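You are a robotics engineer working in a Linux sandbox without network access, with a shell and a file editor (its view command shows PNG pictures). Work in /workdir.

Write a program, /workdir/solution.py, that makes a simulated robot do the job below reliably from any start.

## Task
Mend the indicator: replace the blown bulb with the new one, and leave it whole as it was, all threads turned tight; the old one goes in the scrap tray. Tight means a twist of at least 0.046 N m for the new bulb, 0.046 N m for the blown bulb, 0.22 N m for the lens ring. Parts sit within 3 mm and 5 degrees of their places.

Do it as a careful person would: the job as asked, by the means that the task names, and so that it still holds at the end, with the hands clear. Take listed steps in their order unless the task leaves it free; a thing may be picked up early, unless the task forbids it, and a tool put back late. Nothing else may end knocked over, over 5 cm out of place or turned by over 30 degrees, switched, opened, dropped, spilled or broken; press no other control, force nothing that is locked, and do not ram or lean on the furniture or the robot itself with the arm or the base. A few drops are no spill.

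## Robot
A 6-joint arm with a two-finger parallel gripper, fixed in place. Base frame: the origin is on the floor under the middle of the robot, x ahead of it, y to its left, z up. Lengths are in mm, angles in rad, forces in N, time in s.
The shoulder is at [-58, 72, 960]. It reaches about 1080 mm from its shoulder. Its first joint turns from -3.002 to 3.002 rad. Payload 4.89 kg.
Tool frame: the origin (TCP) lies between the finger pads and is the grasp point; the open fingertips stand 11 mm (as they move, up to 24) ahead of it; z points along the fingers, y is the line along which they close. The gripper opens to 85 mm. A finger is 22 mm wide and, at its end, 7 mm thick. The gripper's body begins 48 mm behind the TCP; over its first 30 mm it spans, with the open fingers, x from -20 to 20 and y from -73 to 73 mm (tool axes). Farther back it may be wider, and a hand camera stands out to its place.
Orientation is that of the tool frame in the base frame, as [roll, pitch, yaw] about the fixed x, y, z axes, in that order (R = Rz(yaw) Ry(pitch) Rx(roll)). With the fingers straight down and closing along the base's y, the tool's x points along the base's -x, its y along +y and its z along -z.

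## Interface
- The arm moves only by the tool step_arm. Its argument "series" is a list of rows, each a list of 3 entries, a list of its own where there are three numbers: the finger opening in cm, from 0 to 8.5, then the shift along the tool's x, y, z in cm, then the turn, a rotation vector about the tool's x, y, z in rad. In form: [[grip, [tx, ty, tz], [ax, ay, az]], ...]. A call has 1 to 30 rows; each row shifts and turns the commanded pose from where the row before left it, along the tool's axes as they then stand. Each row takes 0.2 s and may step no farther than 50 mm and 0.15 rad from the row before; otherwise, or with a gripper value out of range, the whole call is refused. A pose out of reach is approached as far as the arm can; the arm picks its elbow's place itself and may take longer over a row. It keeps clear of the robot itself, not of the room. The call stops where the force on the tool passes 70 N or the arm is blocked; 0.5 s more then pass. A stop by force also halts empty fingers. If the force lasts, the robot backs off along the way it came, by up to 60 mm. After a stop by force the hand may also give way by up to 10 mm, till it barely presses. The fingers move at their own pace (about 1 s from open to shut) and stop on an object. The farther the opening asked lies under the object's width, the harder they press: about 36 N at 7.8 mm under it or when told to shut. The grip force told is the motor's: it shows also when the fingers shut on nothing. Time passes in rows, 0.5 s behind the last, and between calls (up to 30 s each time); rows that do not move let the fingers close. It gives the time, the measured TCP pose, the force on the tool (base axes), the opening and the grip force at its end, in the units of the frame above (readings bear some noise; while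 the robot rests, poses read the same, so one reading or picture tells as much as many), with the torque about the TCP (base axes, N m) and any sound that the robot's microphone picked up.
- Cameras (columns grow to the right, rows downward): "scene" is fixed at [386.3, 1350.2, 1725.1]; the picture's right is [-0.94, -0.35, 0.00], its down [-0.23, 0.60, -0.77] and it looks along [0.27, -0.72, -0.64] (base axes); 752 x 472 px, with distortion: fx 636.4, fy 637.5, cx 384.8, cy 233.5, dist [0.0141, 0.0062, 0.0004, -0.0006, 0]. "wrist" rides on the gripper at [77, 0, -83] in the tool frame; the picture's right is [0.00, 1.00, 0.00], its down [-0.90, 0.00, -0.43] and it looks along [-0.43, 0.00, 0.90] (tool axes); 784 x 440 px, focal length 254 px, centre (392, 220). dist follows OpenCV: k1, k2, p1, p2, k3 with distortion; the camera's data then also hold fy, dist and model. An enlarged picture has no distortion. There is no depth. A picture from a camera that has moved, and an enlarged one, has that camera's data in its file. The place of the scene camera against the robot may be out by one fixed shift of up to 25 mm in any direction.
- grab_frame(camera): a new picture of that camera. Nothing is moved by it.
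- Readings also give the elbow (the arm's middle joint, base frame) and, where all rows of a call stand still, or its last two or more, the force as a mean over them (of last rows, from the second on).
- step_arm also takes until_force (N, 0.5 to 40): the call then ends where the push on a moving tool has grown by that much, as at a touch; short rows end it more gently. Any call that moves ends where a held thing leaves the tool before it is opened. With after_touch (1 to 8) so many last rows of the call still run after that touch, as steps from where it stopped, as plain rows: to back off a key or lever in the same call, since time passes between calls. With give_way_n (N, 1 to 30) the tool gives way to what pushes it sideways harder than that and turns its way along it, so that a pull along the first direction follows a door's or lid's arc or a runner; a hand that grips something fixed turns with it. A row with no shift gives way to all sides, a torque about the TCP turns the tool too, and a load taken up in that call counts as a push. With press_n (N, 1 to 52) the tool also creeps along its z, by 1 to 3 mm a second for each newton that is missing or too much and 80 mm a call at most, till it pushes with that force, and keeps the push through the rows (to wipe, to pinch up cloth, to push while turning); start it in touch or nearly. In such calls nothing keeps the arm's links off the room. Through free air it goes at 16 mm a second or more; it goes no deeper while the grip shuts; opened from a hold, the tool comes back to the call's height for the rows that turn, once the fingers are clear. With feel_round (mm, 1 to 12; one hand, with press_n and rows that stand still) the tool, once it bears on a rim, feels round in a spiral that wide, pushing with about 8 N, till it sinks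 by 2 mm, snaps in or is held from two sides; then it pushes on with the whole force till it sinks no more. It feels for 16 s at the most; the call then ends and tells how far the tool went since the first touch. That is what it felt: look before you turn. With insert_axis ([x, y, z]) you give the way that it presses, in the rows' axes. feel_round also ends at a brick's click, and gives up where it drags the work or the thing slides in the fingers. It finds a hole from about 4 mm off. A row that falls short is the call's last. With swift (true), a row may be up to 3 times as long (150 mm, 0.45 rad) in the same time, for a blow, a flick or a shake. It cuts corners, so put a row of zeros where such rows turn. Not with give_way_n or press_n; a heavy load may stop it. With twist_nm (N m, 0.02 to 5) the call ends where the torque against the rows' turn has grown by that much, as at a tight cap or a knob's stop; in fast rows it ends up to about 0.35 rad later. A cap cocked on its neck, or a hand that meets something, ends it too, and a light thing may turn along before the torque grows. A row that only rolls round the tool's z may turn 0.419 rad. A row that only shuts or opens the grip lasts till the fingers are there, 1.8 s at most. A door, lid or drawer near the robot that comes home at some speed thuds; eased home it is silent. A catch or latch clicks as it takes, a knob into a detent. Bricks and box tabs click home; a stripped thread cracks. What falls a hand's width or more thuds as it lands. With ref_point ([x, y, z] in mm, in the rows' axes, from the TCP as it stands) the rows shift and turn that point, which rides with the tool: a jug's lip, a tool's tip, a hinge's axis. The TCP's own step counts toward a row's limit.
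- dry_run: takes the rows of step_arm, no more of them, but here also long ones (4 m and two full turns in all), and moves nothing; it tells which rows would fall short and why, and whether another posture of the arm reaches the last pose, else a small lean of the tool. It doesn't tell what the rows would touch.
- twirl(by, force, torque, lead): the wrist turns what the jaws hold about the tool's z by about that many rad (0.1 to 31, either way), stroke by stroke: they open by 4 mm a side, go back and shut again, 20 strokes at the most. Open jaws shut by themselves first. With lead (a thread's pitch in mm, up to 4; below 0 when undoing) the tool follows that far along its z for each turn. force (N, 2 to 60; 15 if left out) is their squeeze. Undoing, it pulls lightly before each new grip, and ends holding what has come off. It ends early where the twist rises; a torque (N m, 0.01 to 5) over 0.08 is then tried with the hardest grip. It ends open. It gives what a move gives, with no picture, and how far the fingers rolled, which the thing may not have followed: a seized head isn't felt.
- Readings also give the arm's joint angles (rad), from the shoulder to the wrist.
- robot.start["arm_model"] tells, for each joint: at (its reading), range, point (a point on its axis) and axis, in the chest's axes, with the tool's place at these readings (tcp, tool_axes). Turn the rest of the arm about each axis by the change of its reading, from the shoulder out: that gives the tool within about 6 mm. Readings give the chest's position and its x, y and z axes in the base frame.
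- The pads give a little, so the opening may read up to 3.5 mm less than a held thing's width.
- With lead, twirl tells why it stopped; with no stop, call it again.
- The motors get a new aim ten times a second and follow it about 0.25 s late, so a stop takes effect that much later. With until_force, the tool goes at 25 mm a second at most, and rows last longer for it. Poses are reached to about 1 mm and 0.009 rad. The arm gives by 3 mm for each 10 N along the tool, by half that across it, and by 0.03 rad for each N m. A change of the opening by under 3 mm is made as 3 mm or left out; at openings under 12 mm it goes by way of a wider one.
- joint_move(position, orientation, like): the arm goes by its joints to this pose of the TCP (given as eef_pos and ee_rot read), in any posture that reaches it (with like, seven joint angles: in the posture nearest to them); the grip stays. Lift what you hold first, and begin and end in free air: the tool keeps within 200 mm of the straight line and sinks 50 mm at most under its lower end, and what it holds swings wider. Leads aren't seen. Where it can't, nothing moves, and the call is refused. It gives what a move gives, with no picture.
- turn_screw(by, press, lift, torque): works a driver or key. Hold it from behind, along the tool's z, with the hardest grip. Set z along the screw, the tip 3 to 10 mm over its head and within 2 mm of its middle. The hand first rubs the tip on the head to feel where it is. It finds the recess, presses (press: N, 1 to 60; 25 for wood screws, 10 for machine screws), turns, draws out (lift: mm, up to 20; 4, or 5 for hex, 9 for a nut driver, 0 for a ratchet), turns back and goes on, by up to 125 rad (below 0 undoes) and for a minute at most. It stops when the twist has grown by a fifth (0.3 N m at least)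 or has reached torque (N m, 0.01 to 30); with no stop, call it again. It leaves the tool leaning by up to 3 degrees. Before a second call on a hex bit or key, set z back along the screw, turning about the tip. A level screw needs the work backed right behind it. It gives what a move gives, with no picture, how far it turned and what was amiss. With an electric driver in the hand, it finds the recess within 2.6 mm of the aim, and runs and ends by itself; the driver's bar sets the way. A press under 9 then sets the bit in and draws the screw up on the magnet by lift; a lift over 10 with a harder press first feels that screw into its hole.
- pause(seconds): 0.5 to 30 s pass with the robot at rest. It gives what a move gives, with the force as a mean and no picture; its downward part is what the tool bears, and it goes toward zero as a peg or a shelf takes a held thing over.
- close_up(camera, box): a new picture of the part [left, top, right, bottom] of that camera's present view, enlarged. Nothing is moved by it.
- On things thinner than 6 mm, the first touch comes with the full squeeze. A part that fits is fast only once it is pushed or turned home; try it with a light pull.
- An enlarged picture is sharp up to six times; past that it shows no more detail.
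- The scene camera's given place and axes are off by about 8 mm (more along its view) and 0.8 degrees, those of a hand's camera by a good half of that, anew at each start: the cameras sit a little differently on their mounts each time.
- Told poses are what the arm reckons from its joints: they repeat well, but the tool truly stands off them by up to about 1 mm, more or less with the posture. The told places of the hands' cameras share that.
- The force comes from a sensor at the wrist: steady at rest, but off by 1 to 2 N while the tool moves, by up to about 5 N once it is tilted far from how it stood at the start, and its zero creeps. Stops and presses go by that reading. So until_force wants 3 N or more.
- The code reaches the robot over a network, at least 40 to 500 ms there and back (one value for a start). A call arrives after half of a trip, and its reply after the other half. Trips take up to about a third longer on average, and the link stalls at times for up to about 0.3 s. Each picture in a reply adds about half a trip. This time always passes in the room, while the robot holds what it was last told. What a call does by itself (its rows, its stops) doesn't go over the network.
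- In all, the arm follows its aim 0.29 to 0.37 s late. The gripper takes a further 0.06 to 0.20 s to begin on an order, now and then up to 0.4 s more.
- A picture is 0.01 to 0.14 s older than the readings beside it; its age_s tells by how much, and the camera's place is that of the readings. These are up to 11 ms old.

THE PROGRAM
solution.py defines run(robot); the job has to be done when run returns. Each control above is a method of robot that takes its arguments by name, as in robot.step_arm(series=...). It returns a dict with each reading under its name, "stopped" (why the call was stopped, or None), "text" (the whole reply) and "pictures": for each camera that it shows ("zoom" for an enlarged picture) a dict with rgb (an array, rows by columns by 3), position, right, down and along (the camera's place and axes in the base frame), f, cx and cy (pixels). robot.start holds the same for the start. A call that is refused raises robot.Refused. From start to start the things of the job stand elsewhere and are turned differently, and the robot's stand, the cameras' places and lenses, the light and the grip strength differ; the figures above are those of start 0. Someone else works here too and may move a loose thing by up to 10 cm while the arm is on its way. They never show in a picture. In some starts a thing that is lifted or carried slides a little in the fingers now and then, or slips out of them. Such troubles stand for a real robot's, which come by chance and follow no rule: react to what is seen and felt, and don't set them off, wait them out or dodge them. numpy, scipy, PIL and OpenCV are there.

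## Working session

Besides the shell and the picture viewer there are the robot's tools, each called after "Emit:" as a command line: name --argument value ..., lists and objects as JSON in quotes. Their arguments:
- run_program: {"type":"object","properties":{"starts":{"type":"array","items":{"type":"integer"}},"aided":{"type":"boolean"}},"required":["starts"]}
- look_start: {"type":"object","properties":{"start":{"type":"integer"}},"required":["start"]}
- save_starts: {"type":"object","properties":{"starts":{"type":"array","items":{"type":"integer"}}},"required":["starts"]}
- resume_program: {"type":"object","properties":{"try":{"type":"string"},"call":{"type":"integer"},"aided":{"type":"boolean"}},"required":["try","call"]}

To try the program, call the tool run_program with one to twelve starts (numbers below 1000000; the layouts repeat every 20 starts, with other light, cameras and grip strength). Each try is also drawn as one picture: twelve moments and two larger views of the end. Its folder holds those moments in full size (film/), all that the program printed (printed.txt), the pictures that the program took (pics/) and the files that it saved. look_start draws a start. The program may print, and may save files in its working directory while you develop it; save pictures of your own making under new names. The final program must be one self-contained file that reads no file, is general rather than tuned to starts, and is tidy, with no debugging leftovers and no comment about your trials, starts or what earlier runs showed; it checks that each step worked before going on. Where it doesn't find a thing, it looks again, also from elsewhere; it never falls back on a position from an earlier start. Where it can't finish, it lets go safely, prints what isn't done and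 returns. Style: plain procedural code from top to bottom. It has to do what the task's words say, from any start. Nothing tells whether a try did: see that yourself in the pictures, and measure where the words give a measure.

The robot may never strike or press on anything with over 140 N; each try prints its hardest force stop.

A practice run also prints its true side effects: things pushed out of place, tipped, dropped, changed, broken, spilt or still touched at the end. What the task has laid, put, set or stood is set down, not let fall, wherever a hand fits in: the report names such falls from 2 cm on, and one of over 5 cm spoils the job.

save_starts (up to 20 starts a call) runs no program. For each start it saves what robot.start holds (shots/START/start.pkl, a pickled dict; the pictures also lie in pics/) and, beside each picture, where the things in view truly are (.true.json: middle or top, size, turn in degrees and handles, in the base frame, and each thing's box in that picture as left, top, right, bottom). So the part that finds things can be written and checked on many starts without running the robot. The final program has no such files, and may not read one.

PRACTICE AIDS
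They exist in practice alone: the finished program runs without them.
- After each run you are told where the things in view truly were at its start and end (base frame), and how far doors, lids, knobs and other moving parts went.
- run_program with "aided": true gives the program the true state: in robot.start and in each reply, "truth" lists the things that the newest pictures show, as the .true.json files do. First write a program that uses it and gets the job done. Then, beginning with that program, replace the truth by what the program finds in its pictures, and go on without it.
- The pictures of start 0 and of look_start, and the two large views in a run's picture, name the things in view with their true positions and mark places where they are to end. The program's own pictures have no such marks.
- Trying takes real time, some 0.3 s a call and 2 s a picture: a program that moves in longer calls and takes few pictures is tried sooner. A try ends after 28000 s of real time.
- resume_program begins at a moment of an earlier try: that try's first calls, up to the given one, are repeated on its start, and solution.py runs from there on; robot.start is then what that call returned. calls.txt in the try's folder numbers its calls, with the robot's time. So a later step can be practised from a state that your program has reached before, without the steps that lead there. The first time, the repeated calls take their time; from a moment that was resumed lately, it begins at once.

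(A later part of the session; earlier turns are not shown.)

```bash
cd /workdir && cat dev/p5_job.py dev/dbg.py dev/sm.py
```

```text
# ---------------------------------------------------------------- work on the indicator

def twist():
    """The torque with which the tool tightens."""
    return hand.reply["torque"][2]


def grip_fitted(part, foot_height, roll=0.0):
    """Takes hold, from above, of a part that sits on the indicator. Tells whether it was there."""
    foot = over(bench.middle, foot_height)
    axes = facing(foot, roll)
    place = grip_place(foot + part.waist * UP, axes, part.width)
    hand.opening = part.width + 11.0
    if apart(hand.aim, place) > 3:
        rise(115)
        travel(over(place, 115), axes)
    travel(over(place, hand.aim[2] - bench.z), axes)
    if feel(place, 5):
        raise Trouble(f"the fingers met something on their way to the {part.name}")
    return close_on(part, posed(foot, UP), part.width)


def is_fast():
    """Tries the held part with a light pull; a part that is fast is left where it was."""
    place = hand.aim
    if not feel(place + 7 * UP, 6, step=1):
        return False
    travel(place)
    return True


def loosen_grip(part):
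    jaws(part.width + 11)
    hand.part = None


def unscrew(part):
    """Turns a part out of its thread and lifts it. Tells whether it was there."""
    height, stroke = part.seat, min(STROKE, np.pi * part.turns + 0.5)
    for _ in range(int(part.turns * np.pi / stroke) + 4):
        if not grip_fitted(part, height, stroke):
            return False
        lift = min((part.entry - part.seat) * stroke / np.pi / part.turns, part.entry - height)
        height += lift
        travel(hand.aim + lift * UP, facing(bench.middle, -stroke))
        if height > part.entry - 0.1 and not is_fast() and not feel(over(hand.aim, part.carry), 10):
            return True
        loosen_grip(part)
    raise Trouble(f"the {part.name} does not come loose")


def screw_tight(part):
    """Turns a part that rests on its thread until it takes the full twist. Tells how many turns that took."""
    lead = (part.entry - part.seat) / part.turns / (2 * np.pi)
    stroke, turned = min(STROKE, np.pi * part.turns + 0.8), 0.0
    for _ in range(int(part.turns * np.pi / stroke) + 4):
        if not grip_fitted(part, max(part.entry - lead * turned, part.seat), -stroke):
            raise Trouble(f"the {part.name} is not on its thread")
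        travel(hand.aim - 1.5 * UP)
        first = posture(hand.place, hand.axes)[1]
        free = move(hand.aim - 2 * stroke * lead * UP, facing(bench.middle, stroke), twist=0.08, twist_nm=part.twist)
        turned += posture(hand.place, hand.axes)[1] - first
        if not free and is_fast():
            for _ in range(10):
                travel(hand.aim, hand.aim_axes @ turn(0.03 * UP))
                if twist() >= part.twist:
                    let_go()
                    return turned / (2 * np.pi)
        loosen_grip(part)
    raise Trouble(f"the {part.name} does not turn tight")


def fetch(part):
    """Picks a part up so that it can be fitted, if need be by way of a free spot."""
    for _ in range(4):
        pick(part)
        slope = np.pi / 2 - angle(hand.axes @ hand.held.axis, UP)
        if part is NEW:
            inspect(part)
        tilt = angle(hand.held.axis, -UP)
        if tilt < (0.85 if part is NEW else 0.3):
            return
        set_down(part, free_spot(120), upright() if tilt < 1 and part is not NEW else lying(slope))
    raise Trouble(f"the {part.name} could not be taken the right way round")


def offer(part):
    """Lowers the held part onto its place on the indicator. Tells how much too high it bears."""
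    place, axes = plan_put(part, over(bench.middle, part.entry), upright())
    high, before = lower(part, place, axes, careful=bench.top - part.entry + 6), np.inf
    while 2.5 < high < before - 2:
        send(still(3), press_n=7, feel_round=3, insert_axis=(-hand.axes[2]).tolist())
        take_stock()
        still_held(part)
        high, before = hand.place[2] - place[2], high
    return high


# ---------------------------------------------------------------- the steps of the job

def take_ring_off(again):
    bench.room = free_room([overview()])
    if unscrew(RING):
        set_down(RING, free_spot(), upright())


def take_lens_off(again):
    if again:
        if apart(locate(LENS).foot, bench.middle) < 60:
            pick(LENS)
    else:
        bench.room = free_room([overview()])
        if not grip_fitted(LENS, LENS.seat):
            raise Trouble("the fingers missed the lens")
        feel(over(hand.aim, LENS.carry), 10)
    if hand.part:
        set_down(LENS, free_spot(), upright())
    bench.top = BLOWN.seat + BLOWN.length


def scrap_blown_bulb(again):
    tray, filled = locate_tray()
    if not (again and filled):
        if not unscrew(BLOWN):
            pick(BLOWN)
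        still_held(BLOWN)
        set_down(BLOWN, tray, lying(0.7))
        if not locate_tray()[1]:
            raise Trouble("the blown bulb is not in the tray")
    bench.top = HOUSING_TOP


def fit_new_bulb(again):
    if not (again and grip_fitted(NEW, NEW.entry)):
        fetch(NEW)
        for _ in range(3):
            if offer(NEW) < 4:
                break
            rise(NEW.carry)
            inspect(NEW)
        else:
            raise Trouble("the new bulb does not go into the socket")
    let_go()
    screw_tight(NEW)
    bench.top = NEW.seat + NEW.length


def fit_lens(again):
    fetch(LENS)
    if offer(LENS) > 12:
        raise Trouble("the lens does not go over the bulb")
    let_go()
    seat = posed(over(bench.middle, LENS.seat), UP)
    hand.opening = 85.0
    pose = fit([look_at(seat.foot + 20 * UP, roll, height=100) for roll in (0, 2, -2)], LENS, seat)
    if pose.share < 0.5 or np.linalg.norm(pose.foot - seat.foot) > 2.2 or angle(pose.axis, UP) > 0.06:
        raise Trouble("the lens does not sit in the housing")
    bench.top = LENS.seat + LENS.length


def fit_ring(again):
    if not (again and grip_fitted(RING, RING.entry)):
        fetch(RING)
        if offer(RING) > 12:
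            raise Trouble("the ring does not go over the lens")
    let_go()
    screw_tight(RING)


def free_hand():
    """After a step has gone wrong: sets down what is held, and takes the fingers clear."""
    part = hand.part
    if part and holding(part) and not is_fast():
        rise(part.carry)
        lower(part, *plan_put(part, free_spot(), hand.aim_axes))
    let_go()


def run(robot):
    begin(robot)
    find_indicator(as_view(robot.start["pictures"]["scene"]))
    for step in (take_ring_off, take_lens_off, scrap_blown_bulb, fit_new_bulb, fit_lens, fit_ring):
        for attempt in range(6):
            try:
                step(again=attempt > 0)
                break
            except Trouble as trouble:
                print(f"{trouble}; trying again")
                free_hand()
        else:
            raise Trouble("gave up")
    rise(200)


# ======== debug tail
import functools, time as _time
np.set_printoptions(precision=1, suppress=True, linewidth=200)
_depth = [0]
import builtins as _b
_log = open('log.txt', 'w', buffering=1)
def print(*a):
    _b.print(*a, file=_log)
    if 'trying again' in str(a[0]): _b.print(*a)
def _fmt(x):
    if isinstance(x, SimpleNamespace):
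        if hasattr(x, 'name'): return x.name
        if hasattr(x, 'foot'): return 'P(%s %s%s)' % (x.foot, np.array2string(x.axis, precision=3), ' q%.2f' % x.share if hasattr(x, 'share') else '')
        return 'view'
    if isinstance(x, np.ndarray):
        if x.shape == (3, 3): return 'z' + np.array2string(x[:, 2], precision=2) + 'x' + np.array2string(x[:, 0], precision=2)
        return str(x) if x.size < 8 else 'arr'
    if isinstance(x, (list, tuple)): return '(' + ', '.join(map(_fmt, x)) + ')' if len(x) < 6 else '[%d]' % len(x)
    if isinstance(x, float): return '%.2f' % x
    if callable(x): return 'fn'
    return str(x)
def _state():
    r = hand.reply
    return '#%d @%s t%.0f w%.1f F%s T%.2f' % (_calls[0], hand.place, r['t'], r['width'], np.array(r['ft_force']), r['torque'][2])
def _wrap(name, before=False):
    f = globals()[name]
    @functools.wraps(f)
    def g(*a, **k):
        if before: print('  ' * _depth[0] + '>', name, *map(_fmt, a))
        _depth[0] += before
        try: out = f(*a, **k)
        except Trouble as e:
            print('  ' * _depth[0] + '!!', name, e, _state()); raise
        finally: _depth[0] -= before
        print('  ' * _depth[0] + name, *([] if before else map(_fmt, a[:2] if name == 'lower' else a[:1])), '->', _fmt(out), _state())
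        return out
    globals()[name] = g
for _n in 'take_ring_off take_lens_off scrap_blown_bulb fit_new_bulb fit_lens fit_ring unscrew screw_tight free_hand'.split():
    if _n in globals(): _wrap(_n, True)
for _n in 'locate locate_tray plan_grip close_on lower is_fast offer'.split():
    if _n in globals(): _wrap(_n)
_note = note
_calls = [0]
def note(reply):
    _note(reply)
    extra = [l for l in reply.get('text', '').split('\n') if l.startswith(('sound', 'heard'))]
    st = reply.get('stopped')
    if extra or (st and 'as much as was asked' not in st): print('  ' * _depth[0] + '*', (st or '')[:110], extra, _state())
_snap = snap
_last = {}; _views = {}
def snap(point=None, zoom=1):
    v = _snap(point, zoom); _last['view'] = v
    _views[_last['n']] = dict(place=v.place, axes=v.axes, f=v.f, centre=v.centre, truth=_last['truth'], p=hand.place, R=hand.axes, held=hand.part and (hand.held.foot, hand.held.axis), w=hand.reply['width'])
    return v
def _truth(name):
    for t in _last.get('truth', []):
        if t['name'].endswith(name) and 'centre' in t: return t
class _Robot:
    def __init__(s, r): s.r = r; s.start = r.start; s.Refused = r.Refused
    def __getattr__(s, n):
        def f(**k):
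            out = getattr(s.r, n)(**k); _calls[0] += 1
            if out.get('pictures'):
                _last['truth'] = out.get('truth', []); _last['pic'] = list(out['pictures'].values())[0]; _last['n'] = _calls[0]
            return out
        return f
def _versus(part, pose):
    t = _truth(part.name)
    if t: print('  ' * _depth[0] + '   truth', part.name, 'err', pose.foot + (part.length / 2 - (0.8 if 'bulb' in part.name else 0)) * pose.axis - t['centre'], 'tilt %.1f vs %s' % (np.degrees(angle(pose.axis, UP)), t['tilt']))
_inspect = inspect
def inspect(part):
    old = hand.held
    _inspect(part)
    print('  ' * _depth[0] + 'inspect #%d' % _last['n'], part.name, _fmt(old), '->', _fmt(hand.held), 'q%.2f' % _last['fit'].share)
    _versus(part, posed(hand.place + hand.axes @ hand.held.foot, hand.axes @ hand.held.axis))
_locate = locate
def locate(part):
    out = _locate(part); _versus(part, out); return out
_fit = fit
def fit(*a, **k):
    out = _last['fit'] = _fit(*a, **k)
    if len(a[0]) == 3 and a[1] is LENS and a[2].foot[2] > bench.z + 40 and len(a) == 3: print('   seated?', _fmt(out), out.foot - a[2].foot)
    if len(a) > 3 and a[3] == (0.8,): print('  ' * _depth[0] + 'check #%d q%.2f' % (_last['n'], out.share))
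    return out
_let_go = let_go
def let_go(*a):
    print('  ' * _depth[0] + 'let_go', _state()); _let_go(*a)
_run = run
def run(robot):
    try: _run(_Robot(robot))
    except Trouble as e: print('TROUBLE', e); _b.print('TROUBLE', e)
    except Exception:
        import traceback; print(traceback.format_exc()); _b.print('CRASH', traceback.format_exc()[-300:])
    import pickle; pickle.dump(dict(views=_views, bench={k: v for k, v in vars(bench).items() if k != 'room'}, shoulder=hand.shoulder), open('views.pkl', 'wb'))
    print('mount', hand.mount, 'bench', bench.middle, 'calls', _calls[0], 'cpu %.0f' % _time.process_time())
import sys, re, glob
for d in sorted(sum((glob.glob(f'runs/{a}*') for a in sys.argv[1:]), [])):
    L = open(d + '/log.txt').read().split('\n'); out = []; last = ''
    for l in L:
        s = l.strip()
        nm = lambda x: {'new bulb': 'N', 'blown bulb': 'B', 'lens': 'L', 'lens ring': 'R'}[x]
        if m := re.match(r'lower (new bulb|blown bulb|lens ring|lens) \[.*?\] -> (\S+)', s): out.append('%s%+.0f' % (nm(m[1]), float(m[2])))
        elif m := re.match(r'offer .* -> (\S+)', s): out[-1] += '>%.0f' % float(m[1])
        elif m := re.match(r'let_go .* T(\S+)', s): last = m[1]
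        elif m := re.match(r'screw_tight -> (\S+)', s): out.append('[%st %s]' % (m[1], last))
        elif 'trying again' in s or s.startswith('TROUBLE') or 'Traceback' in s: out.append('<<' + s.replace('; trying again', '') + '>>')
        elif m := re.match(r'seated\? .* q(\S+)\) (.*)', s): out.append('seat' + m[1])
        elif m := re.match(r'inspect .* q(\S+)', s): out.append('i' + m[1])
        elif s.startswith('*') and 'torque grew' not in s and 'it sank' not in s: out.append('{' + re.sub(r'stopped in row \d+: |; the commanded.*?(?= \[)| #.*', '', s[2:])[:70] + '}')
    print(d[5:], ' '.join(out))
```

Emit:
run_program --starts '[120,123,125,127,129,133,136,137,138,121,126,132]' --aided true

```text
start 120: the program ran to its end; ended at 1584 s after 781 calls; force stops 0; side effects: none; picture: runs/023_start120/film.png
truly, at the start (base frame, mm): indicator lens middle [700.0, 450.0, 802.0], turned -90.0 degrees; new bulb middle [746.0, 626.0, 751.0], turned 100.0 degrees; lens ring middle [700.0, 450.0, 787.0], turned -90.0 degrees; scrap tray top [720.0, 210.0, 744.0], turned -90.0 degrees
truly, at the end (base frame, mm): indicator lens middle [620.0, 320.0, 760.0], turned -90.0 degrees; new bulb middle [544.0, 585.0, 751.0], turned 166.0 degrees; lens ring middle [571.0, 450.0, 748.0], turned -102.0 degrees; blown bulb middle [717.0, 217.0, 754.0], turned -142.0 degrees; scrap tray top [720.0, 210.0, 744.0], turned -90.0 degrees; spare holder middle [706.0, 607.0, 754.0], turned -112.0 degrees; scrap tray middle [720.0, 210.0, 757.0], turned -90.0 degrees
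the new bulb could not be taken the right way round; trying again
the new bulb could not be taken the right way round; trying again
the new bulb could not be taken the right way round; trying again
the new bulb could not be taken the right way round; trying again
the new bulb could not be taken the right way round; trying again
the new bulb could not be taken the right way round; trying again
TROUBLE gave up

start 123: the program ran to its end; ended at 643 s after 256 calls; force stops 0; side effects: none; picture: runs/023_start123/film.png
truly, at the start (base frame, mm): indicator lens middle [700.0, 300.0, 802.0], turned -90.0 degrees; new bulb middle [802.0, 410.0, 751.0], turned -152.0 degrees; lens ring middle [700.0, 300.0, 787.0], turned -90.0 degrees; scrap tray top [720.0, 60.0, 744.0], turned -90.0 degrees; scrap tray middle [720.0, 60.0, 757.0], turned -90.0 degrees
truly, at the end (base frame, mm): indicator lens middle [701.0, 300.0, 802.0], turned -105.0 degrees; lens ring middle [700.0, 300.0, 787.0], turned -120.0 degrees; blown bulb middle [720.0, 64.0, 754.0], turned -135.0 degrees; scrap tray top [720.0, 60.0, 744.0], turned -90.0 degrees; spare holder middle [710.0, 490.0, 754.0], turned -90.0 degrees; scrap tray middle [720.0, 60.0, 757.0], turned -90.0 degrees; leaflet middle [993.0, 294.0, 873.0], turned -85.0 degrees
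the lens ring is no longer where it was seen; trying again

start 125: the program ran to its end; ended at 622 s after 264 calls; force stops 0; side effects: none; picture: runs/023_start125/film.png
truly, at the start (base frame, mm): indicator lens middle [250.0, 750.0, 802.0], turned 0.0 degrees; new bulb middle [-16.0, 812.0, 751.0], turned -6.0 degrees; lens ring middle [250.0, 750.0, 787.0], turned 0.0 degrees; scrap tray top [490.0, 770.0, 744.0], turned 0.0 degrees
truly, at the end (base frame, mm): indicator lens middle [250.0, 750.0, 802.0], turned -28.0 degrees; lens ring middle [250.0, 750.0, 787.0], turned -90.0 degrees; blown bulb middle [484.0, 774.0, 755.0], turned 13.0 degrees; scrap tray top [490.0, 770.0, 744.0], turned 0.0 degrees; spare holder middle [60.0, 760.0, 754.0], turned 0.0 degrees; leaflet middle [192.0, 1010.0, 873.0], turned -3.0 degrees; scrap tray middle [490.0, 770.0, 757.0], turned 0.0 degrees
the lens is no longer where it was seen; trying again

start 127: the program ran to its end; ended at 522 s after 211 calls; force stops 0; side effects: none; picture: runs/023_start127/film.png
truly, at the start (base frame, mm): indicator lens middle [650.0, 500.0, 802.0], turned -90.0 degrees; new bulb middle [557.0, 482.0, 751.0], turned -66.0 degrees; lens ring middle [650.0, 500.0, 787.0], turned -90.0 degrees; scrap tray top [670.0, 260.0, 744.0], turned -90.0 degrees; scrap tray middle [670.0, 260.0, 757.0], turned -90.0 degrees
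truly, at the end (base frame, mm): indicator lens middle [650.0, 500.0, 802.0], turned -90.0 degrees; lens ring middle [650.0, 500.0, 787.0], turned -133.0 degrees; blown bulb middle [662.0, 268.0, 755.0], turned -128.0 degrees; scrap tray top [670.0, 260.0, 744.0], turned -90.0 degrees; spare holder middle [660.0, 690.0, 754.0], turned -90.0 degrees; scrap tray middle [670.0, 260.0, 757.0], turned -90.0 degrees; leaflet middle [947.0, 370.0, 873.0], turned -82.0 degrees

start 129: the program ran to its end; ended at 1999 s after 927 calls; force stops 0; side effects: none; picture: runs/023_start129/film.png
truly, at the start (base frame, mm): indicator lens middle [600.0, 350.0, 802.0], turned -90.0 degrees; new bulb middle [501.0, 419.0, 755.0], turned -114.0 degrees; lens ring middle [600.0, 350.0, 787.0], turned -90.0 degrees; scrap tray top [620.0, 110.0, 744.0], turned -90.0 degrees; spare holder middle [501.0, 454.0, 754.0], turned -90.0 degrees; scrap tray middle [620.0, 110.0, 757.0], turned -90.0 degrees
truly, at the end (base frame, mm): indicator lens middle [520.0, 219.0, 760.0], turned -102.0 degrees; new bulb middle [534.0, 594.0, 751.0], turned -92.0 degrees; lens ring middle [470.0, 330.0, 748.0], turned -107.0 degrees; spare holder middle [501.0, 454.0, 754.0], turned -90.0 degrees; leaflet middle [884.0, 384.0, 873.0], turned -81.0 degrees
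the new bulb could not be taken the right way round; trying again
the new bulb could not be taken the right way round; trying again
the new bulb could not be taken the right way round; trying again
the new bulb could not be taken the right way round; trying again
the new bulb could not be taken the right way round; trying again
the new bulb could not be taken the right way round; trying again
TROUBLE gave up

start 133: the program ran to its end; ended at 495 s after 213 calls; force stops 0; side effects: none; picture: runs/023_start133/film.png
truly, at the start (base frame, mm): indicator lens middle [700.0, 350.0, 802.0], turned -90.0 degrees; new bulb middle [813.0, 430.0, 751.0], turned 57.0 degrees; lens ring middle [700.0, 350.0, 787.0], turned -90.0 degrees; scrap tray top [720.0, 110.0, 744.0], turned -90.0 degrees
truly, at the end (base frame, mm): indicator lens middle [700.0, 350.0, 802.0], turned -90.0 degrees; lens ring middle [700.0, 350.0, 787.0], turned -120.0 degrees; blown bulb middle [723.0, 107.0, 755.0], turned 147.0 degrees; scrap tray top [720.0, 110.0, 744.0], turned -90.0 degrees; spare holder middle [710.0, 540.0, 754.0], turned -90.0 degrees; scrap tray middle [720.0, 110.0, 757.0], turned -90.0 degrees; leaflet middle [1023.0, 418.0, 873.0], turned -93.0 degrees

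start 136: the program ran to its end; ended at 1717 s after 745 calls; force stops 0; side effects: none; picture: runs/023_start136/film.png
truly, at the start (base frame, mm): indicator lens middle [700.0, 450.0, 802.0], turned -90.0 degrees; new bulb middle [807.0, 628.0, 750.0], turned 159.0 degrees; lens ring middle [700.0, 450.0, 787.0], turned -90.0 degrees; scrap tray top [720.0, 210.0, 744.0], turned -90.0 degrees; scrap tray middle [720.0, 210.0, 757.0], turned -90.0 degrees
truly, at the end (base frame, mm): indicator lens middle [620.0, 320.0, 760.0], turned -105.0 degrees; new bulb middle [545.0, 584.0, 750.0], turned 134.0 degrees; lens ring middle [570.0, 451.0, 748.0], turned -103.0 degrees; blown bulb middle [721.0, 210.0, 754.0], turned -133.0 degrees; scrap tray top [720.0, 210.0, 744.0], turned -90.0 degrees; spare holder middle [709.0, 639.0, 754.0], turned -99.0 degrees; scrap tray middle [720.0, 210.0, 757.0], turned -90.0 degrees; leaflet middle [955.0, 380.0, 873.0], turned -73.0 degrees
the new bulb could not be taken the right way round; trying again
the new bulb could not be taken the right way round; trying again
the new bulb could not be taken the right way round; trying again
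the new bulb could not be taken the right way round; trying again
the new bulb could not be taken the right way round; trying again
the new bulb could not be taken the right way round; trying again
TROUBLE gave up

start 137: the program ran to its end; ended at 606 s after 248 calls; force stops 0; side effects: none; picture: runs/023_start137/film.png
truly, at the start (base frame, mm): indicator lens middle [650.0, 350.0, 802.0], turned -90.0 degrees; new bulb middle [721.0, 430.0, 751.0], turned 139.0 degrees; lens ring middle [650.0, 350.0, 787.0], turned -90.0 degrees; scrap tray top [670.0, 110.0, 744.0], turned -90.0 degrees; scrap tray middle [670.0, 110.0, 757.0], turned -90.0 degrees
truly, at the end (base frame, mm): indicator lens middle [650.0, 350.0, 802.0], turned -90.0 degrees; lens ring middle [650.0, 350.0, 787.0], turned -121.0 degrees; blown bulb middle [665.0, 117.0, 754.0], turned -129.0 degrees; scrap tray top [670.0, 110.0, 744.0], turned -90.0 degrees; spare holder middle [660.0, 540.0, 754.0], turned -90.0 degrees; leaflet middle [937.0, 386.0, 873.0], turned -89.0 degrees; scrap tray middle [670.0, 110.0, 757.0], turned -90.0 degrees

start 138: the program ran to its end; ended at 1748 s after 752 calls; force stops 0; side effects: none; picture: runs/023_start138/film.png
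truly, at the start (base frame, mm): indicator lens middle [800.0, 350.0, 802.0], turned -90.0 degrees; new bulb middle [803.0, 613.0, 751.0], turned 109.0 degrees; lens ring middle [800.0, 350.0, 787.0], turned -90.0 degrees; scrap tray top [820.0, 110.0, 744.0], turned -90.0 degrees; scrap tray middle [820.0, 110.0, 757.0], turned -90.0 degrees
truly, at the end (base frame, mm): indicator lens middle [720.0, 221.0, 760.0], turned -105.0 degrees; new bulb middle [643.0, 486.0, 751.0], turned -104.0 degrees; lens ring middle [671.0, 350.0, 748.0], turned -103.0 degrees; spare holder middle [810.0, 540.0, 754.0], turned -90.0 degrees; scrap tray middle [820.0, 110.0, 757.0], turned -90.0 degrees
the new bulb could not be taken the right way round; trying again
the new bulb could not be taken the right way round; trying again
the new bulb could not be taken the right way round; trying again
the new bulb could not be taken the right way round; trying again
the new bulb could not be taken the right way round; trying again
the new bulb could not be taken the right way round; trying again
TROUBLE gave up

start 121: the program ran to its end; ended at 563 s after 242 calls; force stops 0; side effects: none; picture: runs/023_start121/film.png
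truly, at the start (base frame, mm): indicator lens middle [650.0, 400.0, 802.0], turned -90.0 degrees; new bulb middle [619.0, 494.0, 751.0], turned -126.0 degrees; lens ring middle [650.0, 400.0, 787.0], turned -90.0 degrees; scrap tray top [670.0, 160.0, 744.0], turned -90.0 degrees
truly, at the end (base frame, mm): indicator lens middle [651.0, 400.0, 802.0], turned -120.0 degrees; lens ring middle [650.0, 400.0, 787.0], turned -135.0 degrees; blown bulb middle [671.0, 166.0, 754.0], turned -155.0 degrees; scrap tray top [670.0, 160.0, 744.0], turned -90.0 degrees; spare holder middle [660.0, 590.0, 754.0], turned -90.0 degrees; leaflet middle [903.0, 320.0, 873.0], turned -95.0 degrees; scrap tray middle [670.0, 160.0, 757.0], turned -90.0 degrees

start 126: the program ran to its end; ended at 573 s after 233 calls; force stops 0; side effects: none; picture: runs/023_start126/film.png
truly, at the start (base frame, mm): indicator lens middle [750.0, 450.0, 802.0], turned -90.0 degrees; new bulb middle [836.0, 653.0, 751.0], turned 4.0 degrees; lens ring middle [750.0, 450.0, 787.0], turned -90.0 degrees; scrap tray top [770.0, 210.0, 744.0], turned -90.0 degrees
truly, at the end (base frame, mm): indicator lens middle [750.0, 450.0, 802.0], turned -90.0 degrees; lens ring middle [750.0, 450.0, 787.0], turned -104.0 degrees; blown bulb middle [767.0, 215.0, 754.0], turned -127.0 degrees; scrap tray top [770.0, 210.0, 744.0], turned -90.0 degrees; spare holder middle [788.0, 645.0, 754.0], turned -54.0 degrees; scrap tray middle [770.0, 210.0, 757.0], turned -90.0 degrees; leaflet middle [1032.0, 528.0, 873.0], turned -85.0 degrees

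start 132: the program ran to its end; ended at 545 s after 232 calls; force stops 0; side effects: none; picture: runs/023_start132/film.png
truly, at the start (base frame, mm): indicator lens middle [650.0, 350.0, 802.0], turned -90.0 degrees; new bulb middle [579.0, 402.0, 756.0], turned -153.0 degrees; lens ring middle [650.0, 350.0, 787.0], turned -90.0 degrees; scrap tray top [670.0, 110.0, 744.0], turned -90.0 degrees
truly, at the end (base frame, mm): indicator lens middle [650.0, 350.0, 802.0], turned -90.0 degrees; lens ring middle [650.0, 350.0, 787.0], turned -119.0 degrees; blown bulb middle [668.0, 114.0, 754.0], turned -121.0 degrees; scrap tray top [670.0, 110.0, 744.0], turned -90.0 degrees; spare holder middle [660.0, 540.0, 754.0], turned -90.0 degrees; leaflet middle [893.0, 464.0, 873.0], turned -107.0 degrees; scrap tray middle [670.0, 110.0, 757.0], turned -90.0 degrees
```

```bash
cd /workdir && grep -n -A45 '> fit_new_bulb' runs/023_start120/log.txt | head -60 | cut -c1-230; echo; grep -A22 '> fit_new_bulb' runs/023_start129/log.txt | head -30 | cut -c1-230
```

```text
26:> fit_new_bulb
27-  locate new bulb -> P([727.6 636.7 748.1] [ 0.859 -0.489  0.152] q0.99) #91 @[724.7 627.5 850.1] t220 w85.2 F[0.3 0.7 0.3] T0.01
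28-     truth new bulb err [ 1.1 -0.4  0.6] tilt 81.2 vs 81
29-  plan_grip new bulb -> ([753.8 621.4 768.1], z[ 0.27 -0.11 -0.96]x[-0.88  0.36 -0.3 ], 25) #91 @[724.7 627.5 850.1] t220 w85.2 F[0.3 0.7 0.3] T0.01
30-  check #94 q0.99
31-  close_on new bulb -> True #97 @[753.8 621.3 768.9] t235 w24.8 F[ 0.9 -0.7  3. ] T0.02
32-  inspect #101 new bulb P([34.9  4.4 11.1] [-0.981 -0.132  0.141]) -> P([34.9  3.7 11. ] [-0.98  -0.13   0.149]) q0.99
33-     truth new bulb err [0.5 0.1 0.3] tilt 98.5 vs 97
34-  lower new bulb [549.9 599.8 768.8] -> 0.03 #104 @[549.9 600.1 768.8] t250 w24.8 F[ 0.2 -0.4  0.9] T0.03
35-  let_go #104 @[549.9 600.1 768.8] t250 w24.8 F[ 0.2 -0.4  0.9] T0.03
36-  locate new bulb -> P([522.8 585.7 748. ] [0.867 0.471 0.16 ] q1.00) #125 @[529.3 588.7 850. ] t292 w84.8 F[ 0.1 -0.4 -0.3] T0.02
37-     truth new bulb err [0.5 0.4 0.6] tilt 80.8 vs 81
38-  plan_grip new bulb -> ([551.8 601.5 765.9], z[ 0.  0. -1.]x[-0.88 -0.48 -0.  ], 25) #125 @[529.3 588.7 850. ] t292 w84.8 F[ 0.1 -0.4 -0.3] T0.02
39-  check #128 q0.99
40-  close_on new bulb -> True #131 @[551.9 601.9 765.7] t306 w24.4 F[-0.6  0.5  0.6] T0.03
41-  inspect #135 new bulb P([33.3  0.  17.8] [-0.987 -0.001 -0.162]) -> P([33.  -0.5 18.1] [-0.986  0.006 -0.164]) q0.99
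42-     truth new bulb err [ 1.1 -0.9  0.6] tilt 80.4 vs 80
43-  lower new bulb [552.4 591.5 765.5] -> 0.14 #138 @[552.5 591.7 765.6] t320 w24.4 F[ 0.1  1.  -0.1] T0.02
44-  let_go #138 @[552.5 591.7 765.6] t320 w24.4 F[ 0.1  1.  -0.1] T0.02
45-  locate new bulb -> P([525.6 572.1 747.8] [0.8   0.579 0.155] q1.00) #160 @[531.4 576.1 850.6] t364 w85.2 F[-0.4  0.4  0. ] T-0.01
46-     truth new bulb err [0.8 0.3 0.3] tilt 81.1 vs 81
47-  plan_grip new bulb -> ([552.4 591.5 765.9], z[ 0.  0. -1.]x[-0.81 -0.59 -0.  ], 25) #160 @[531.4 576.1 850.6] t364 w85.2 F[-0.4  0.4  0. ] T-0.01
48-  check #163 q0.99
49-  close_on new bulb -> True #166 @[552.4 591.7 765.9] t377 w24.4 F[ 0.  -0.1  0.3] T0.02
50-  inspect #170 new bulb P([33.1 -0.  18.3] [-0.987  0.    -0.161]) -> P([33.2 -0.5 18.1] [-0.988  0.005 -0.153]) q0.99
51-     truth new bulb err [ 0.5 -0.7  0.6] tilt 81.3 vs 80
52-  lower new bulb [552.2 591.5 765.9] -> 0.12 #173 @[552.4 591.8 766. ] t391 w24.4 F[ 0.8 -0.2  0. ] T0.00
53-  let_go #173 @[552.4 591.8 766. ] t391 w24.4 F[ 0.8 -0.2  0. ] T0.00
54-  locate new bulb -> P([525.8 572.1 747.7] [0.794 0.587 0.16 ] q0.99) #193 @[531.  575.7 849.9] t432 w84.8 F[-0.3  0.3  0.2] T0.00
55-     truth new bulb err [0.8 0.4 0.3] tilt 80.8 vs 81
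56-  plan_grip new bulb -> ([552.4 591.7 765.9], z[ 0.  0. -1.]x[-0.8  -0.59 -0.  ], 25) #193 @[531.  575.7 849.9] t432 w84.8 F[-0.3  0.3  0.2] T0.00
57-  check #196 q0.98
58-  close_on new bulb -> True #199 @[552.6 591.1 766.1] t445 w24.4 F[0.2 0.3 0.3] T-0.01
59-  inspect #203 new bulb P([32.8  0.1 18.6] [-0.987 -0.003 -0.163]) -> P([32.8  0.1 18.5] [-0.986 -0.01  -0.164]) q0.99
60-     truth new bulb err [ 0.1 -0.7  0.9] tilt 80.6 vs 80
61-  lower new bulb [552.3 591.3 765.9] -> 0.28 #206 @[552.4 591.5 766.2] t459 w24.4 F[-0.4 -0.3  0.5] T0.00
62-  let_go #206 @[552.4 591.5 766.2] t459 w24.4 F[-0.4 -0.3  0.5] T0.00
63-  !! fit_new_bulb the new bulb could not be taken the right way round #208 @[552.1 591.4 854.8] t462 w34.0 F[ 0.1  0.1 -0.2] T-0.02
64-the new bulb could not be taken the right way round; trying again
65-> free_hand
66-  let_go #208 @[552.1 591.4 854.8] t462 w34.0 F[ 0.1  0.1 -0.2] T-0.02
67-free_hand -> None #210 @[552.2 591.4 854.7] t465 w44.0 F[ 0.  -0.1  0. ] T-0.02
68:> fit_new_bulb
69-  let_go #216 @[701.  449.8 815.1] t476 w20.0 F[-0.3  0.2  0. ] T0.00
70-  close_on new bulb -> False #218 @[700.7 449.7 855.1] t479 w30.0 F[ 0.4 -0.1 -0.4] T-0.02
71-  locate new bulb -> P([525.2 572.8 747.7] [0.807 0.569 0.158] q0.99) #235 @[530.5 577.1 850.5] t514 w85.2 F[-0.8 -0.1  0.2] T-0.01
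72-     truth new bulb err [ 0.5 -0.3  0.3] tilt 80.9 vs 81
73-  plan_grip new bulb -> ([552.2 591.9 765.9], z[ 0.  0. -1.]x[-0.82 -0.58 -0.  ], 25) #235 @[530.5 577.1 850.5] t514 w85.2 F[-0.8 -0.1  0.2] T-0.01
74-  check #238 q0.99
75-  close_on new bulb -> True #241 @[552.1 591.7 765.5] t528 w24.4 F[-0.4  0.2  0. ] T0.00
76-  inspect #245 new bulb P([32.9  0.  17.7] [-0.988 -0.001 -0.156]) -> P([32.8 -0.2 18. ] [-0.988 -0.002 -0.156]) q0.99
77-     truth new bulb err [ 0.7 -0.4  0.5] tilt 81.0 vs 81
78-  lower new bulb [552.  591.1 765.8] -> -0.17 #248 @[551.8 591.1 765.6] t542 w24.4 F[0.  0.1 0.5] T-0.01
79-  let_go #248 @[551.8 591.1 765.6] t542 w24.4 F[0.  0.1 0.5] T-0.01
80-  locate new bulb -> P([525.1 572.3 747.6] [0.802 0.575 0.163] q1.00) #267 @[530.6 576.3 849.8] t581 w85.2 F[-0.5  0.6  0.2] T-0.01
81-     truth new bulb err [0.3 0.3 0.3] tilt 80.6 vs 81
82-  plan_grip new bulb -> ([552.  591.5 765.9], z[ 0.  0. -1.]x[-0.81 -0.58 -0.  ], 25) #267 @[530.6 576.3 849.8] t581 w85.2 F[-0.5  0.6  0.2] T-0.01
83-  check #270 q0.98
84-  close_on new bulb -> True #273 @[552.2 591.8 766.4] t595 w24.4 F[-0.4  0.4 -0.1] T0.00
85-  inspect #277 new bulb P([33.4 -0.2 18.7] [-0.987  0.005 -0.161]) -> P([33.3 -0.6 18.8] [-0.988  0.003 -0.154]) q0.99

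> fit_new_bulb
  locate new bulb -> P([509.5 439.1 759.5] [-0.359 -0.908 -0.218] q0.92) #93 @[507.3 434.9 849.7] t226 w85.2 F[0.3 0.  0.3] T0.00
     truth new bulb err [ 0.3 -0.5 -0.4] tilt 102.6 vs 102
  plan_grip new bulb -> ([497.5 408.7 765.6], z[ 0.  0. -1.]x[0.24 0.97 0.  ], 25) #93 @[507.3 434.9 849.7] t226 w85.2 F[0.3 0.  0.3] T0.00
  check #97 q0.87
  close_on new bulb -> True #100 @[497.  408.8 765.2] t244 w25.2 F[0.3 0.1 0.6] T0.01
  inspect #104 new bulb P([32.5  4.2  5.8] [-0.968 -0.126  0.216]) -> P([32.4  4.1  5.2] [-0.966 -0.13   0.225]) q0.99
     truth new bulb err [ 0.3 -0.2  0. ] tilt 103.0 vs 102
  lower new bulb [542.1 601.3 765. ] -> 0.00 #107 @[542.1 601.7 765. ] t263 w24.8 F[0.6 0.  0.9] T0.02
  let_go #107 @[542.1 601.7 765. ] t263 w24.8 F[0.6 0.  0.9] T0.02
  locate new bulb -> P([515.2 573.8 746.9] [0.726 0.669 0.159] q1.00) #128 @[521.2 578.2 849.7] t307 w85.2 F[0.7 0.  0.7] T0.00
     truth new bulb err [ 0.7 -0.  -0.5] tilt 80.8 vs 81
  plan_grip new bulb -> ([539.6 596.2 765.6], z[ 0.  0. -1.]x[-0.74 -0.68 -0.  ], 25) #128 @[521.2 578.2 849.7] t307 w85.2 F[0.7 0.  0.7] T0.00
  check #131 q0.98
  close_on new bulb -> True #134 @[539.8 595.7 766.2] t321 w23.6 F[0.5 0.  0.7] T0.02
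  inspect #138 new bulb P([32.9  0.1 19.3] [-0.987 -0.002 -0.16 ]) -> P([32.7  0.3 19.4] [-0.986 -0.006 -0.167]) q0.98
     truth new bulb err [ 0.9  0.3 -0.7] tilt 80.2 vs 80
  lower new bulb [542.4 600.9 766.4] -> -0.06 #141 @[542.4 600.9 766.3] t335 w23.6 F[1.1 0.1 0.7] T0.01
  let_go #141 @[542.4 600.9 766.3] t335 w23.6 F[1.1 0.1 0.7] T0.01
  locate new bulb -> P([516.  580.9 747.2] [0.776 0.611 0.158] q1.00) #169 @[522.6 585.1 850.2] t397 w85.2 F[0.5 0.2 0.6] T-0.01
     truth new bulb err [ 0.6 -0.2 -0.3] tilt 80.9 vs 81
  plan_grip new bulb -> ([542.  601.4 765.6], z[ 0.  0. -1.]x[-0.79 -0.62 -0.  ], 25) #169 @[522.6 585.1 850.2] t397 w85.2 F[0.5 0.2 0.6] T-0.01
  check #172 q0.99
--
> fit_new_bulb
  let_go #223 @[600.5 349.5 813.7] t511 w19.6 F[ 0.2 -0.4  0.6] T0.02
  close_on new bulb -> False #225 @[600.4 349.3 855.1] t514 w29.5 F[ 0.1 -0.2 -0.1] T-0.01
  locate new bulb -> P([516.4 580.3 746.9] [0.776 0.61  0.161] q1.00) #241 @[523.7 585.1 849.7] t549 w85.2 F[ 0.5 -0.7 -0.2] T0.00
     truth new bulb err [ 1.   0.1 -0.5] tilt 80.7 vs 81
  plan_grip new bulb -> ([542.4 600.7 765.6], z[ 0.  0. -1.]x[-0.79 -0.62 -0.  ], 25) #241 @[523.7 585.1 849.7] t549 w85.2 F[ 0.5 -0.7 -0.2] T0.00
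```

View /workdir/runs/023_start120/film.png

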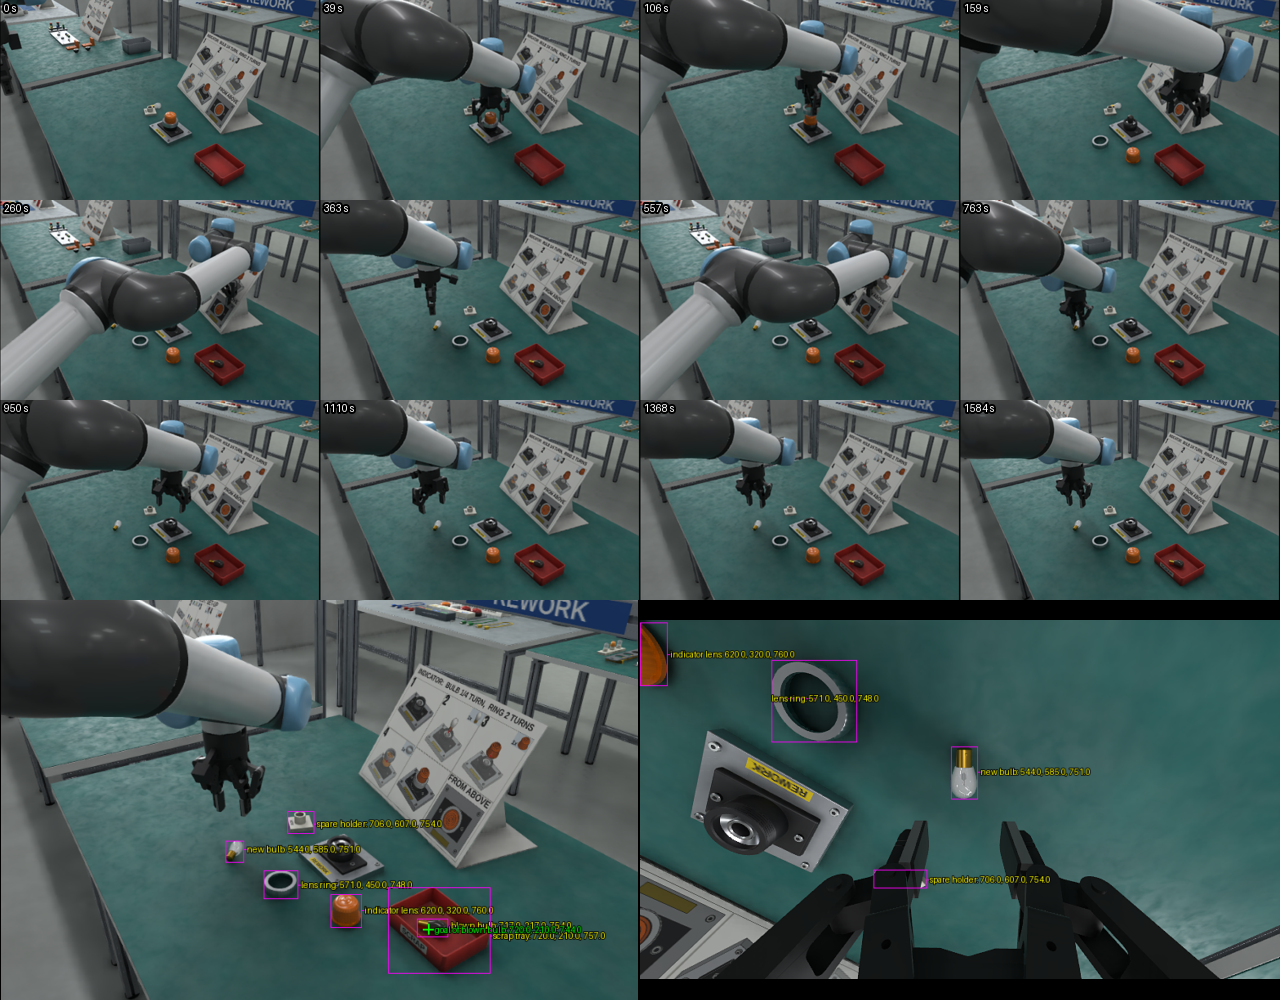

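```bash
cd /workdir && grep -l "held thing" runs/*/log.txt runs/*/calls.txt 2>/dev/null | head; python3 dev/sm.py 023 | cut -c1-420; ls runs | wc -l; grep -h '^ *\*' runs/02*/log.txt | sed 's/#.*//; s/row [0-9]*//' | cut -c1-100 | sed 's/[0-9.]\+/N/g' | sort | uniq -c | sort -rn | head -20
```

```text
023_start120 R+0 L-0 B-1 i0.99 N+0 i0.99 N+0 i0.99 N+0 i0.99 N+0 <<the new bulb could not be taken the right way round>> i0.99 N-0 i0.99 N-0 i0.99 N+0 i0.99 N-0 <<the new bulb could not be taken the right way round>> i0.99 N-0 i0.99 N+0 i0.99 N+0 i0.99 N-0 <<the new bulb could not be taken the right way round>> i0.99 N+0 i0.99 N-0 i0.99 N-0 i0.99 N+0 <<the new bulb could not be taken the right way round>> i0.99 N+0 i
023_start121 R+0 L+0 B-1 i0.99 N-0 i0.96 N+1>1 [0.25t 0.24] L-0>-0 seat0.91 R+0>0 [2.01t 0.52]
023_start123 R+0 L+0 B-1 i0.93 N+0 i0.98 N+14>1 [0.25t 0.18] L+0>0 seat0.92 <<the lens ring is no longer where it was seen>> R+1>1 [2.01t 0.43]
023_start125 R-0 L-0 B-1 i0.93 N+1 i0.98 N+1>1 [0.25t 0.12] <<the lens is no longer where it was seen>> L-1>-1 seat0.87 R-0>-0 [2.01t 0.57]
023_start126 R+0 L+0 B-0 i0.97 N-0 i0.99 N+14>1 [0.25t 0.27] L-0>-0 seat0.93 R+0>0 [2.03t 0.42]
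023_start127 R-0 L-0 B-1 i0.97 N+1>1 [0.26t 0.37] L-0>-0 seat0.95 R+0>0 [2.01t 0.33]
023_start129 R-2 L+0 B-1 i0.99 N+0 i0.98 N-0 i0.98 N-0 i0.97 N-0 <<the new bulb could not be taken the right way round>> i0.97 N-0 i0.97 N-0 i0.97 N-0 i0.97 N-1 <<the new bulb could not be taken the right way round>> i0.97 N-0 i0.96 N-0 i0.99 N-0 i0.98 N-0 <<the new bulb could not be taken the right way round>> i0.99 N-1 i0.97 N-0 i0.95 N-0 i0.98 N-1 <<the new bulb could not be taken the right way round>> i0.99 N-0 i
023_start132 R+0 L+0 B-0 i0.99 N-0 i0.99 N+1>1 [0.25t 0.12] L+0>0 seat0.92 R+0>0 [2.01t 0.40]
023_start133 R-0 L-0 B-0 i0.99 N+1>1 [0.25t 0.28] L-0>-0 seat0.87 R+0>0 [2.01t 0.50]
023_start136 R+0 L+0 B-1 i0.99 N-0 i0.97 N-0 i0.97 N-0 i0.97 N-0 <<the new bulb could not be taken the right way round>> i0.97 N-0 i0.97 N-0 i0.97 N-0 i0.97 N-0 <<the new bulb could not be taken the right way round>> i0.98 N-0 i0.97 N-0 i0.97 N-0 i0.98 N-0 <<the new bulb could not be taken the right way round>> i0.97 N+0 i0.98 N-0 i0.98 N-0 i0.97 N-0 <<the new bulb could not be taken the right way round>> i0.98 N-0 i
023_start137 R-0 L+0 B-0 i0.98 N-0 i0.99 N+1>1 [0.25t 0.24] L-0>-0 seat0.93 R+0>0 [2.01t 0.37]
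023_start138 R-0 L-0 B-0 i0.85 N-1 i0.99 N+0 i0.98 N+0 i0.97 N+0 <<the new bulb could not be taken the right way round>> i0.99 N-0 i0.99 N-0 i0.95 N-0 i0.99 N-0 <<the new bulb could not be taken the right way round>> i0.99 N+0 i0.99 N-0 i0.99 N-0 i0.99 N-0 <<the new bulb could not be taken the right way round>> i0.96 N+0 i0.95 N-0 i0.99 N-0 i0.99 N-0 <<the new bulb could not be taken the right way round>> i0.99 N+0 i
62
     36     * stopped in : the torque grew by the amount asked; the commanded pose is now the measured one [
     13   * stopped in : it sank and bears again, or is held from two sides; the commanded pose is now the m
```

```bash
cd /workdir && ls runs/023_start127/pics | head -60 | tr '\n' ' '; cat dev/mont.py; cat dev/ld.py
```

```text
000_scene.json 000_scene.png 000_wrist.json 000_wrist.png 004_wrist.json 004_wrist.png 006_zoom.json 006_zoom.png 009_zoom.json 009_zoom.png 011_zoom.json 011_zoom.png 014_zoom.json 014_zoom.png 016_zoom.json 016_zoom.png 019_zoom.json 019_zoom.png 022_wrist.json 022_wrist.png 067_wrist.json 067_wrist.png 084_wrist.json 084_wrist.png 086_zoom.json 086_zoom.png 104_wrist.json 104_wrist.png 107_zoom.json 107_zoom.png 109_wrist.json 109_wrist.png 111_zoom.json 111_zoom.png 115_zoom.json 115_zoom.png 119_zoom.json 119_zoom.png 123_zoom.json 123_zoom.png 131_zoom.json 131_zoom.png 156_wrist.json 156_wrist.png 158_zoom.json 158_zoom.png 160_zoom.json 160_zoom.png 164_zoom.json 164_zoom.png 167_zoom.json 167_zoom.png 183_zoom.json 183_zoom.png 185_zoom.json 185_zoom.png 188_zoom.json 188_zoom.png 191_wrist.json 191_wrist.png import sys, cv2, numpy as np
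def mont(files, out, cols=2, scale=1.0):
    ims = []
    for f in files:
        im = cv2.imread(f) if isinstance(f, str) else f
        im = cv2.resize(im, (int(784*scale), int(784*scale*im.shape[0]/im.shape[1])), interpolation=cv2.INTER_AREA)
        if isinstance(f, str): cv2.putText(im, f.split('/')[-1], (4, 14), 0, 0.45, (0, 255, 255), 1)
        ims.append(im)
    h = max(i.shape[0] for i in ims)
    ims = [cv2.copyMakeBorder(i, 0, h - i.shape[0], 0, 0, 0) for i in ims]
    while len(ims) % cols: ims.append(np.zeros_like(ims[0]))
    cv2.imwrite(out, np.vstack([np.hstack(ims[i:i + cols]) for i in range(0, len(ims), cols)]))
if __name__ == '__main__':
    mont(sys.argv[4:], sys.argv[1], int(sys.argv[2]), float(sys.argv[3]))
from sol import *
import sol, pickle, glob
from mont import mont
np.set_printoptions(precision=2, suppress=True, linewidth=170)
def load(run):
    d = pickle.load(open(f'runs/{run}/views.pkl', 'rb'))
    files = [f for f in sorted(glob.glob(f'runs/{run}/pics/*.png')) if '/000_' not in f]
    assert len(files) == len(d['views']), (len(files), len(d['views']))
    vars(bench).update(d['bench']); hand.shoulder = d['shoulder']
    out = {}
    for f, (n, v) in zip(files, sorted(d['views'].items())):
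        out[n] = SimpleNamespace(file=f, n=n, **v)
    return out
def shades(v):
    v.rgb = cv2.imread(v.file)[:, :, ::-1].copy()
    v.shade = as_view(dict(rgb=v.rgb, position=v.place, right=v.axes[:, 0], down=v.axes[:, 1], along=v.axes[:, 2], f=v.f, cx=0, cy=0)).shade
    return v
def true(v, name):
    return [t for t in v.truth if t['name'].endswith(name) and 'centre' in t][0]
def draw(v, part, pose, im=None, colour=(0, 0, 255), k=1):
    im = cv2.resize(v.rgb[:, :, ::-1], None, fx=k, fy=k, interpolation=cv2.INTER_CUBIC) if im is None else im
    for _, _, px, _ in silhouette(v, part, pose.foot, pose.axis):
        for p in px: cv2.circle(im, tuple(np.round((p + .5) * k - .5).astype(int).tolist()), 1, colour, -1)
    return im
def crop(im, v, point, half, k=1):
    u, w = (project(v, point) * k).astype(int)
    im = cv2.copyMakeBorder(im, half, half, half, half, 0)
    return im[w:w + 2 * half, u:u + 2 * half]
```

```bash
cd /workdir && P=runs/023_start127/pics && python3 dev/mont.py /tmp/m.png 2 0.8 $P/011_zoom.png $P/160_zoom.png $P/185_zoom.png $P/022_wrist.png
```

```text
(no output)
```

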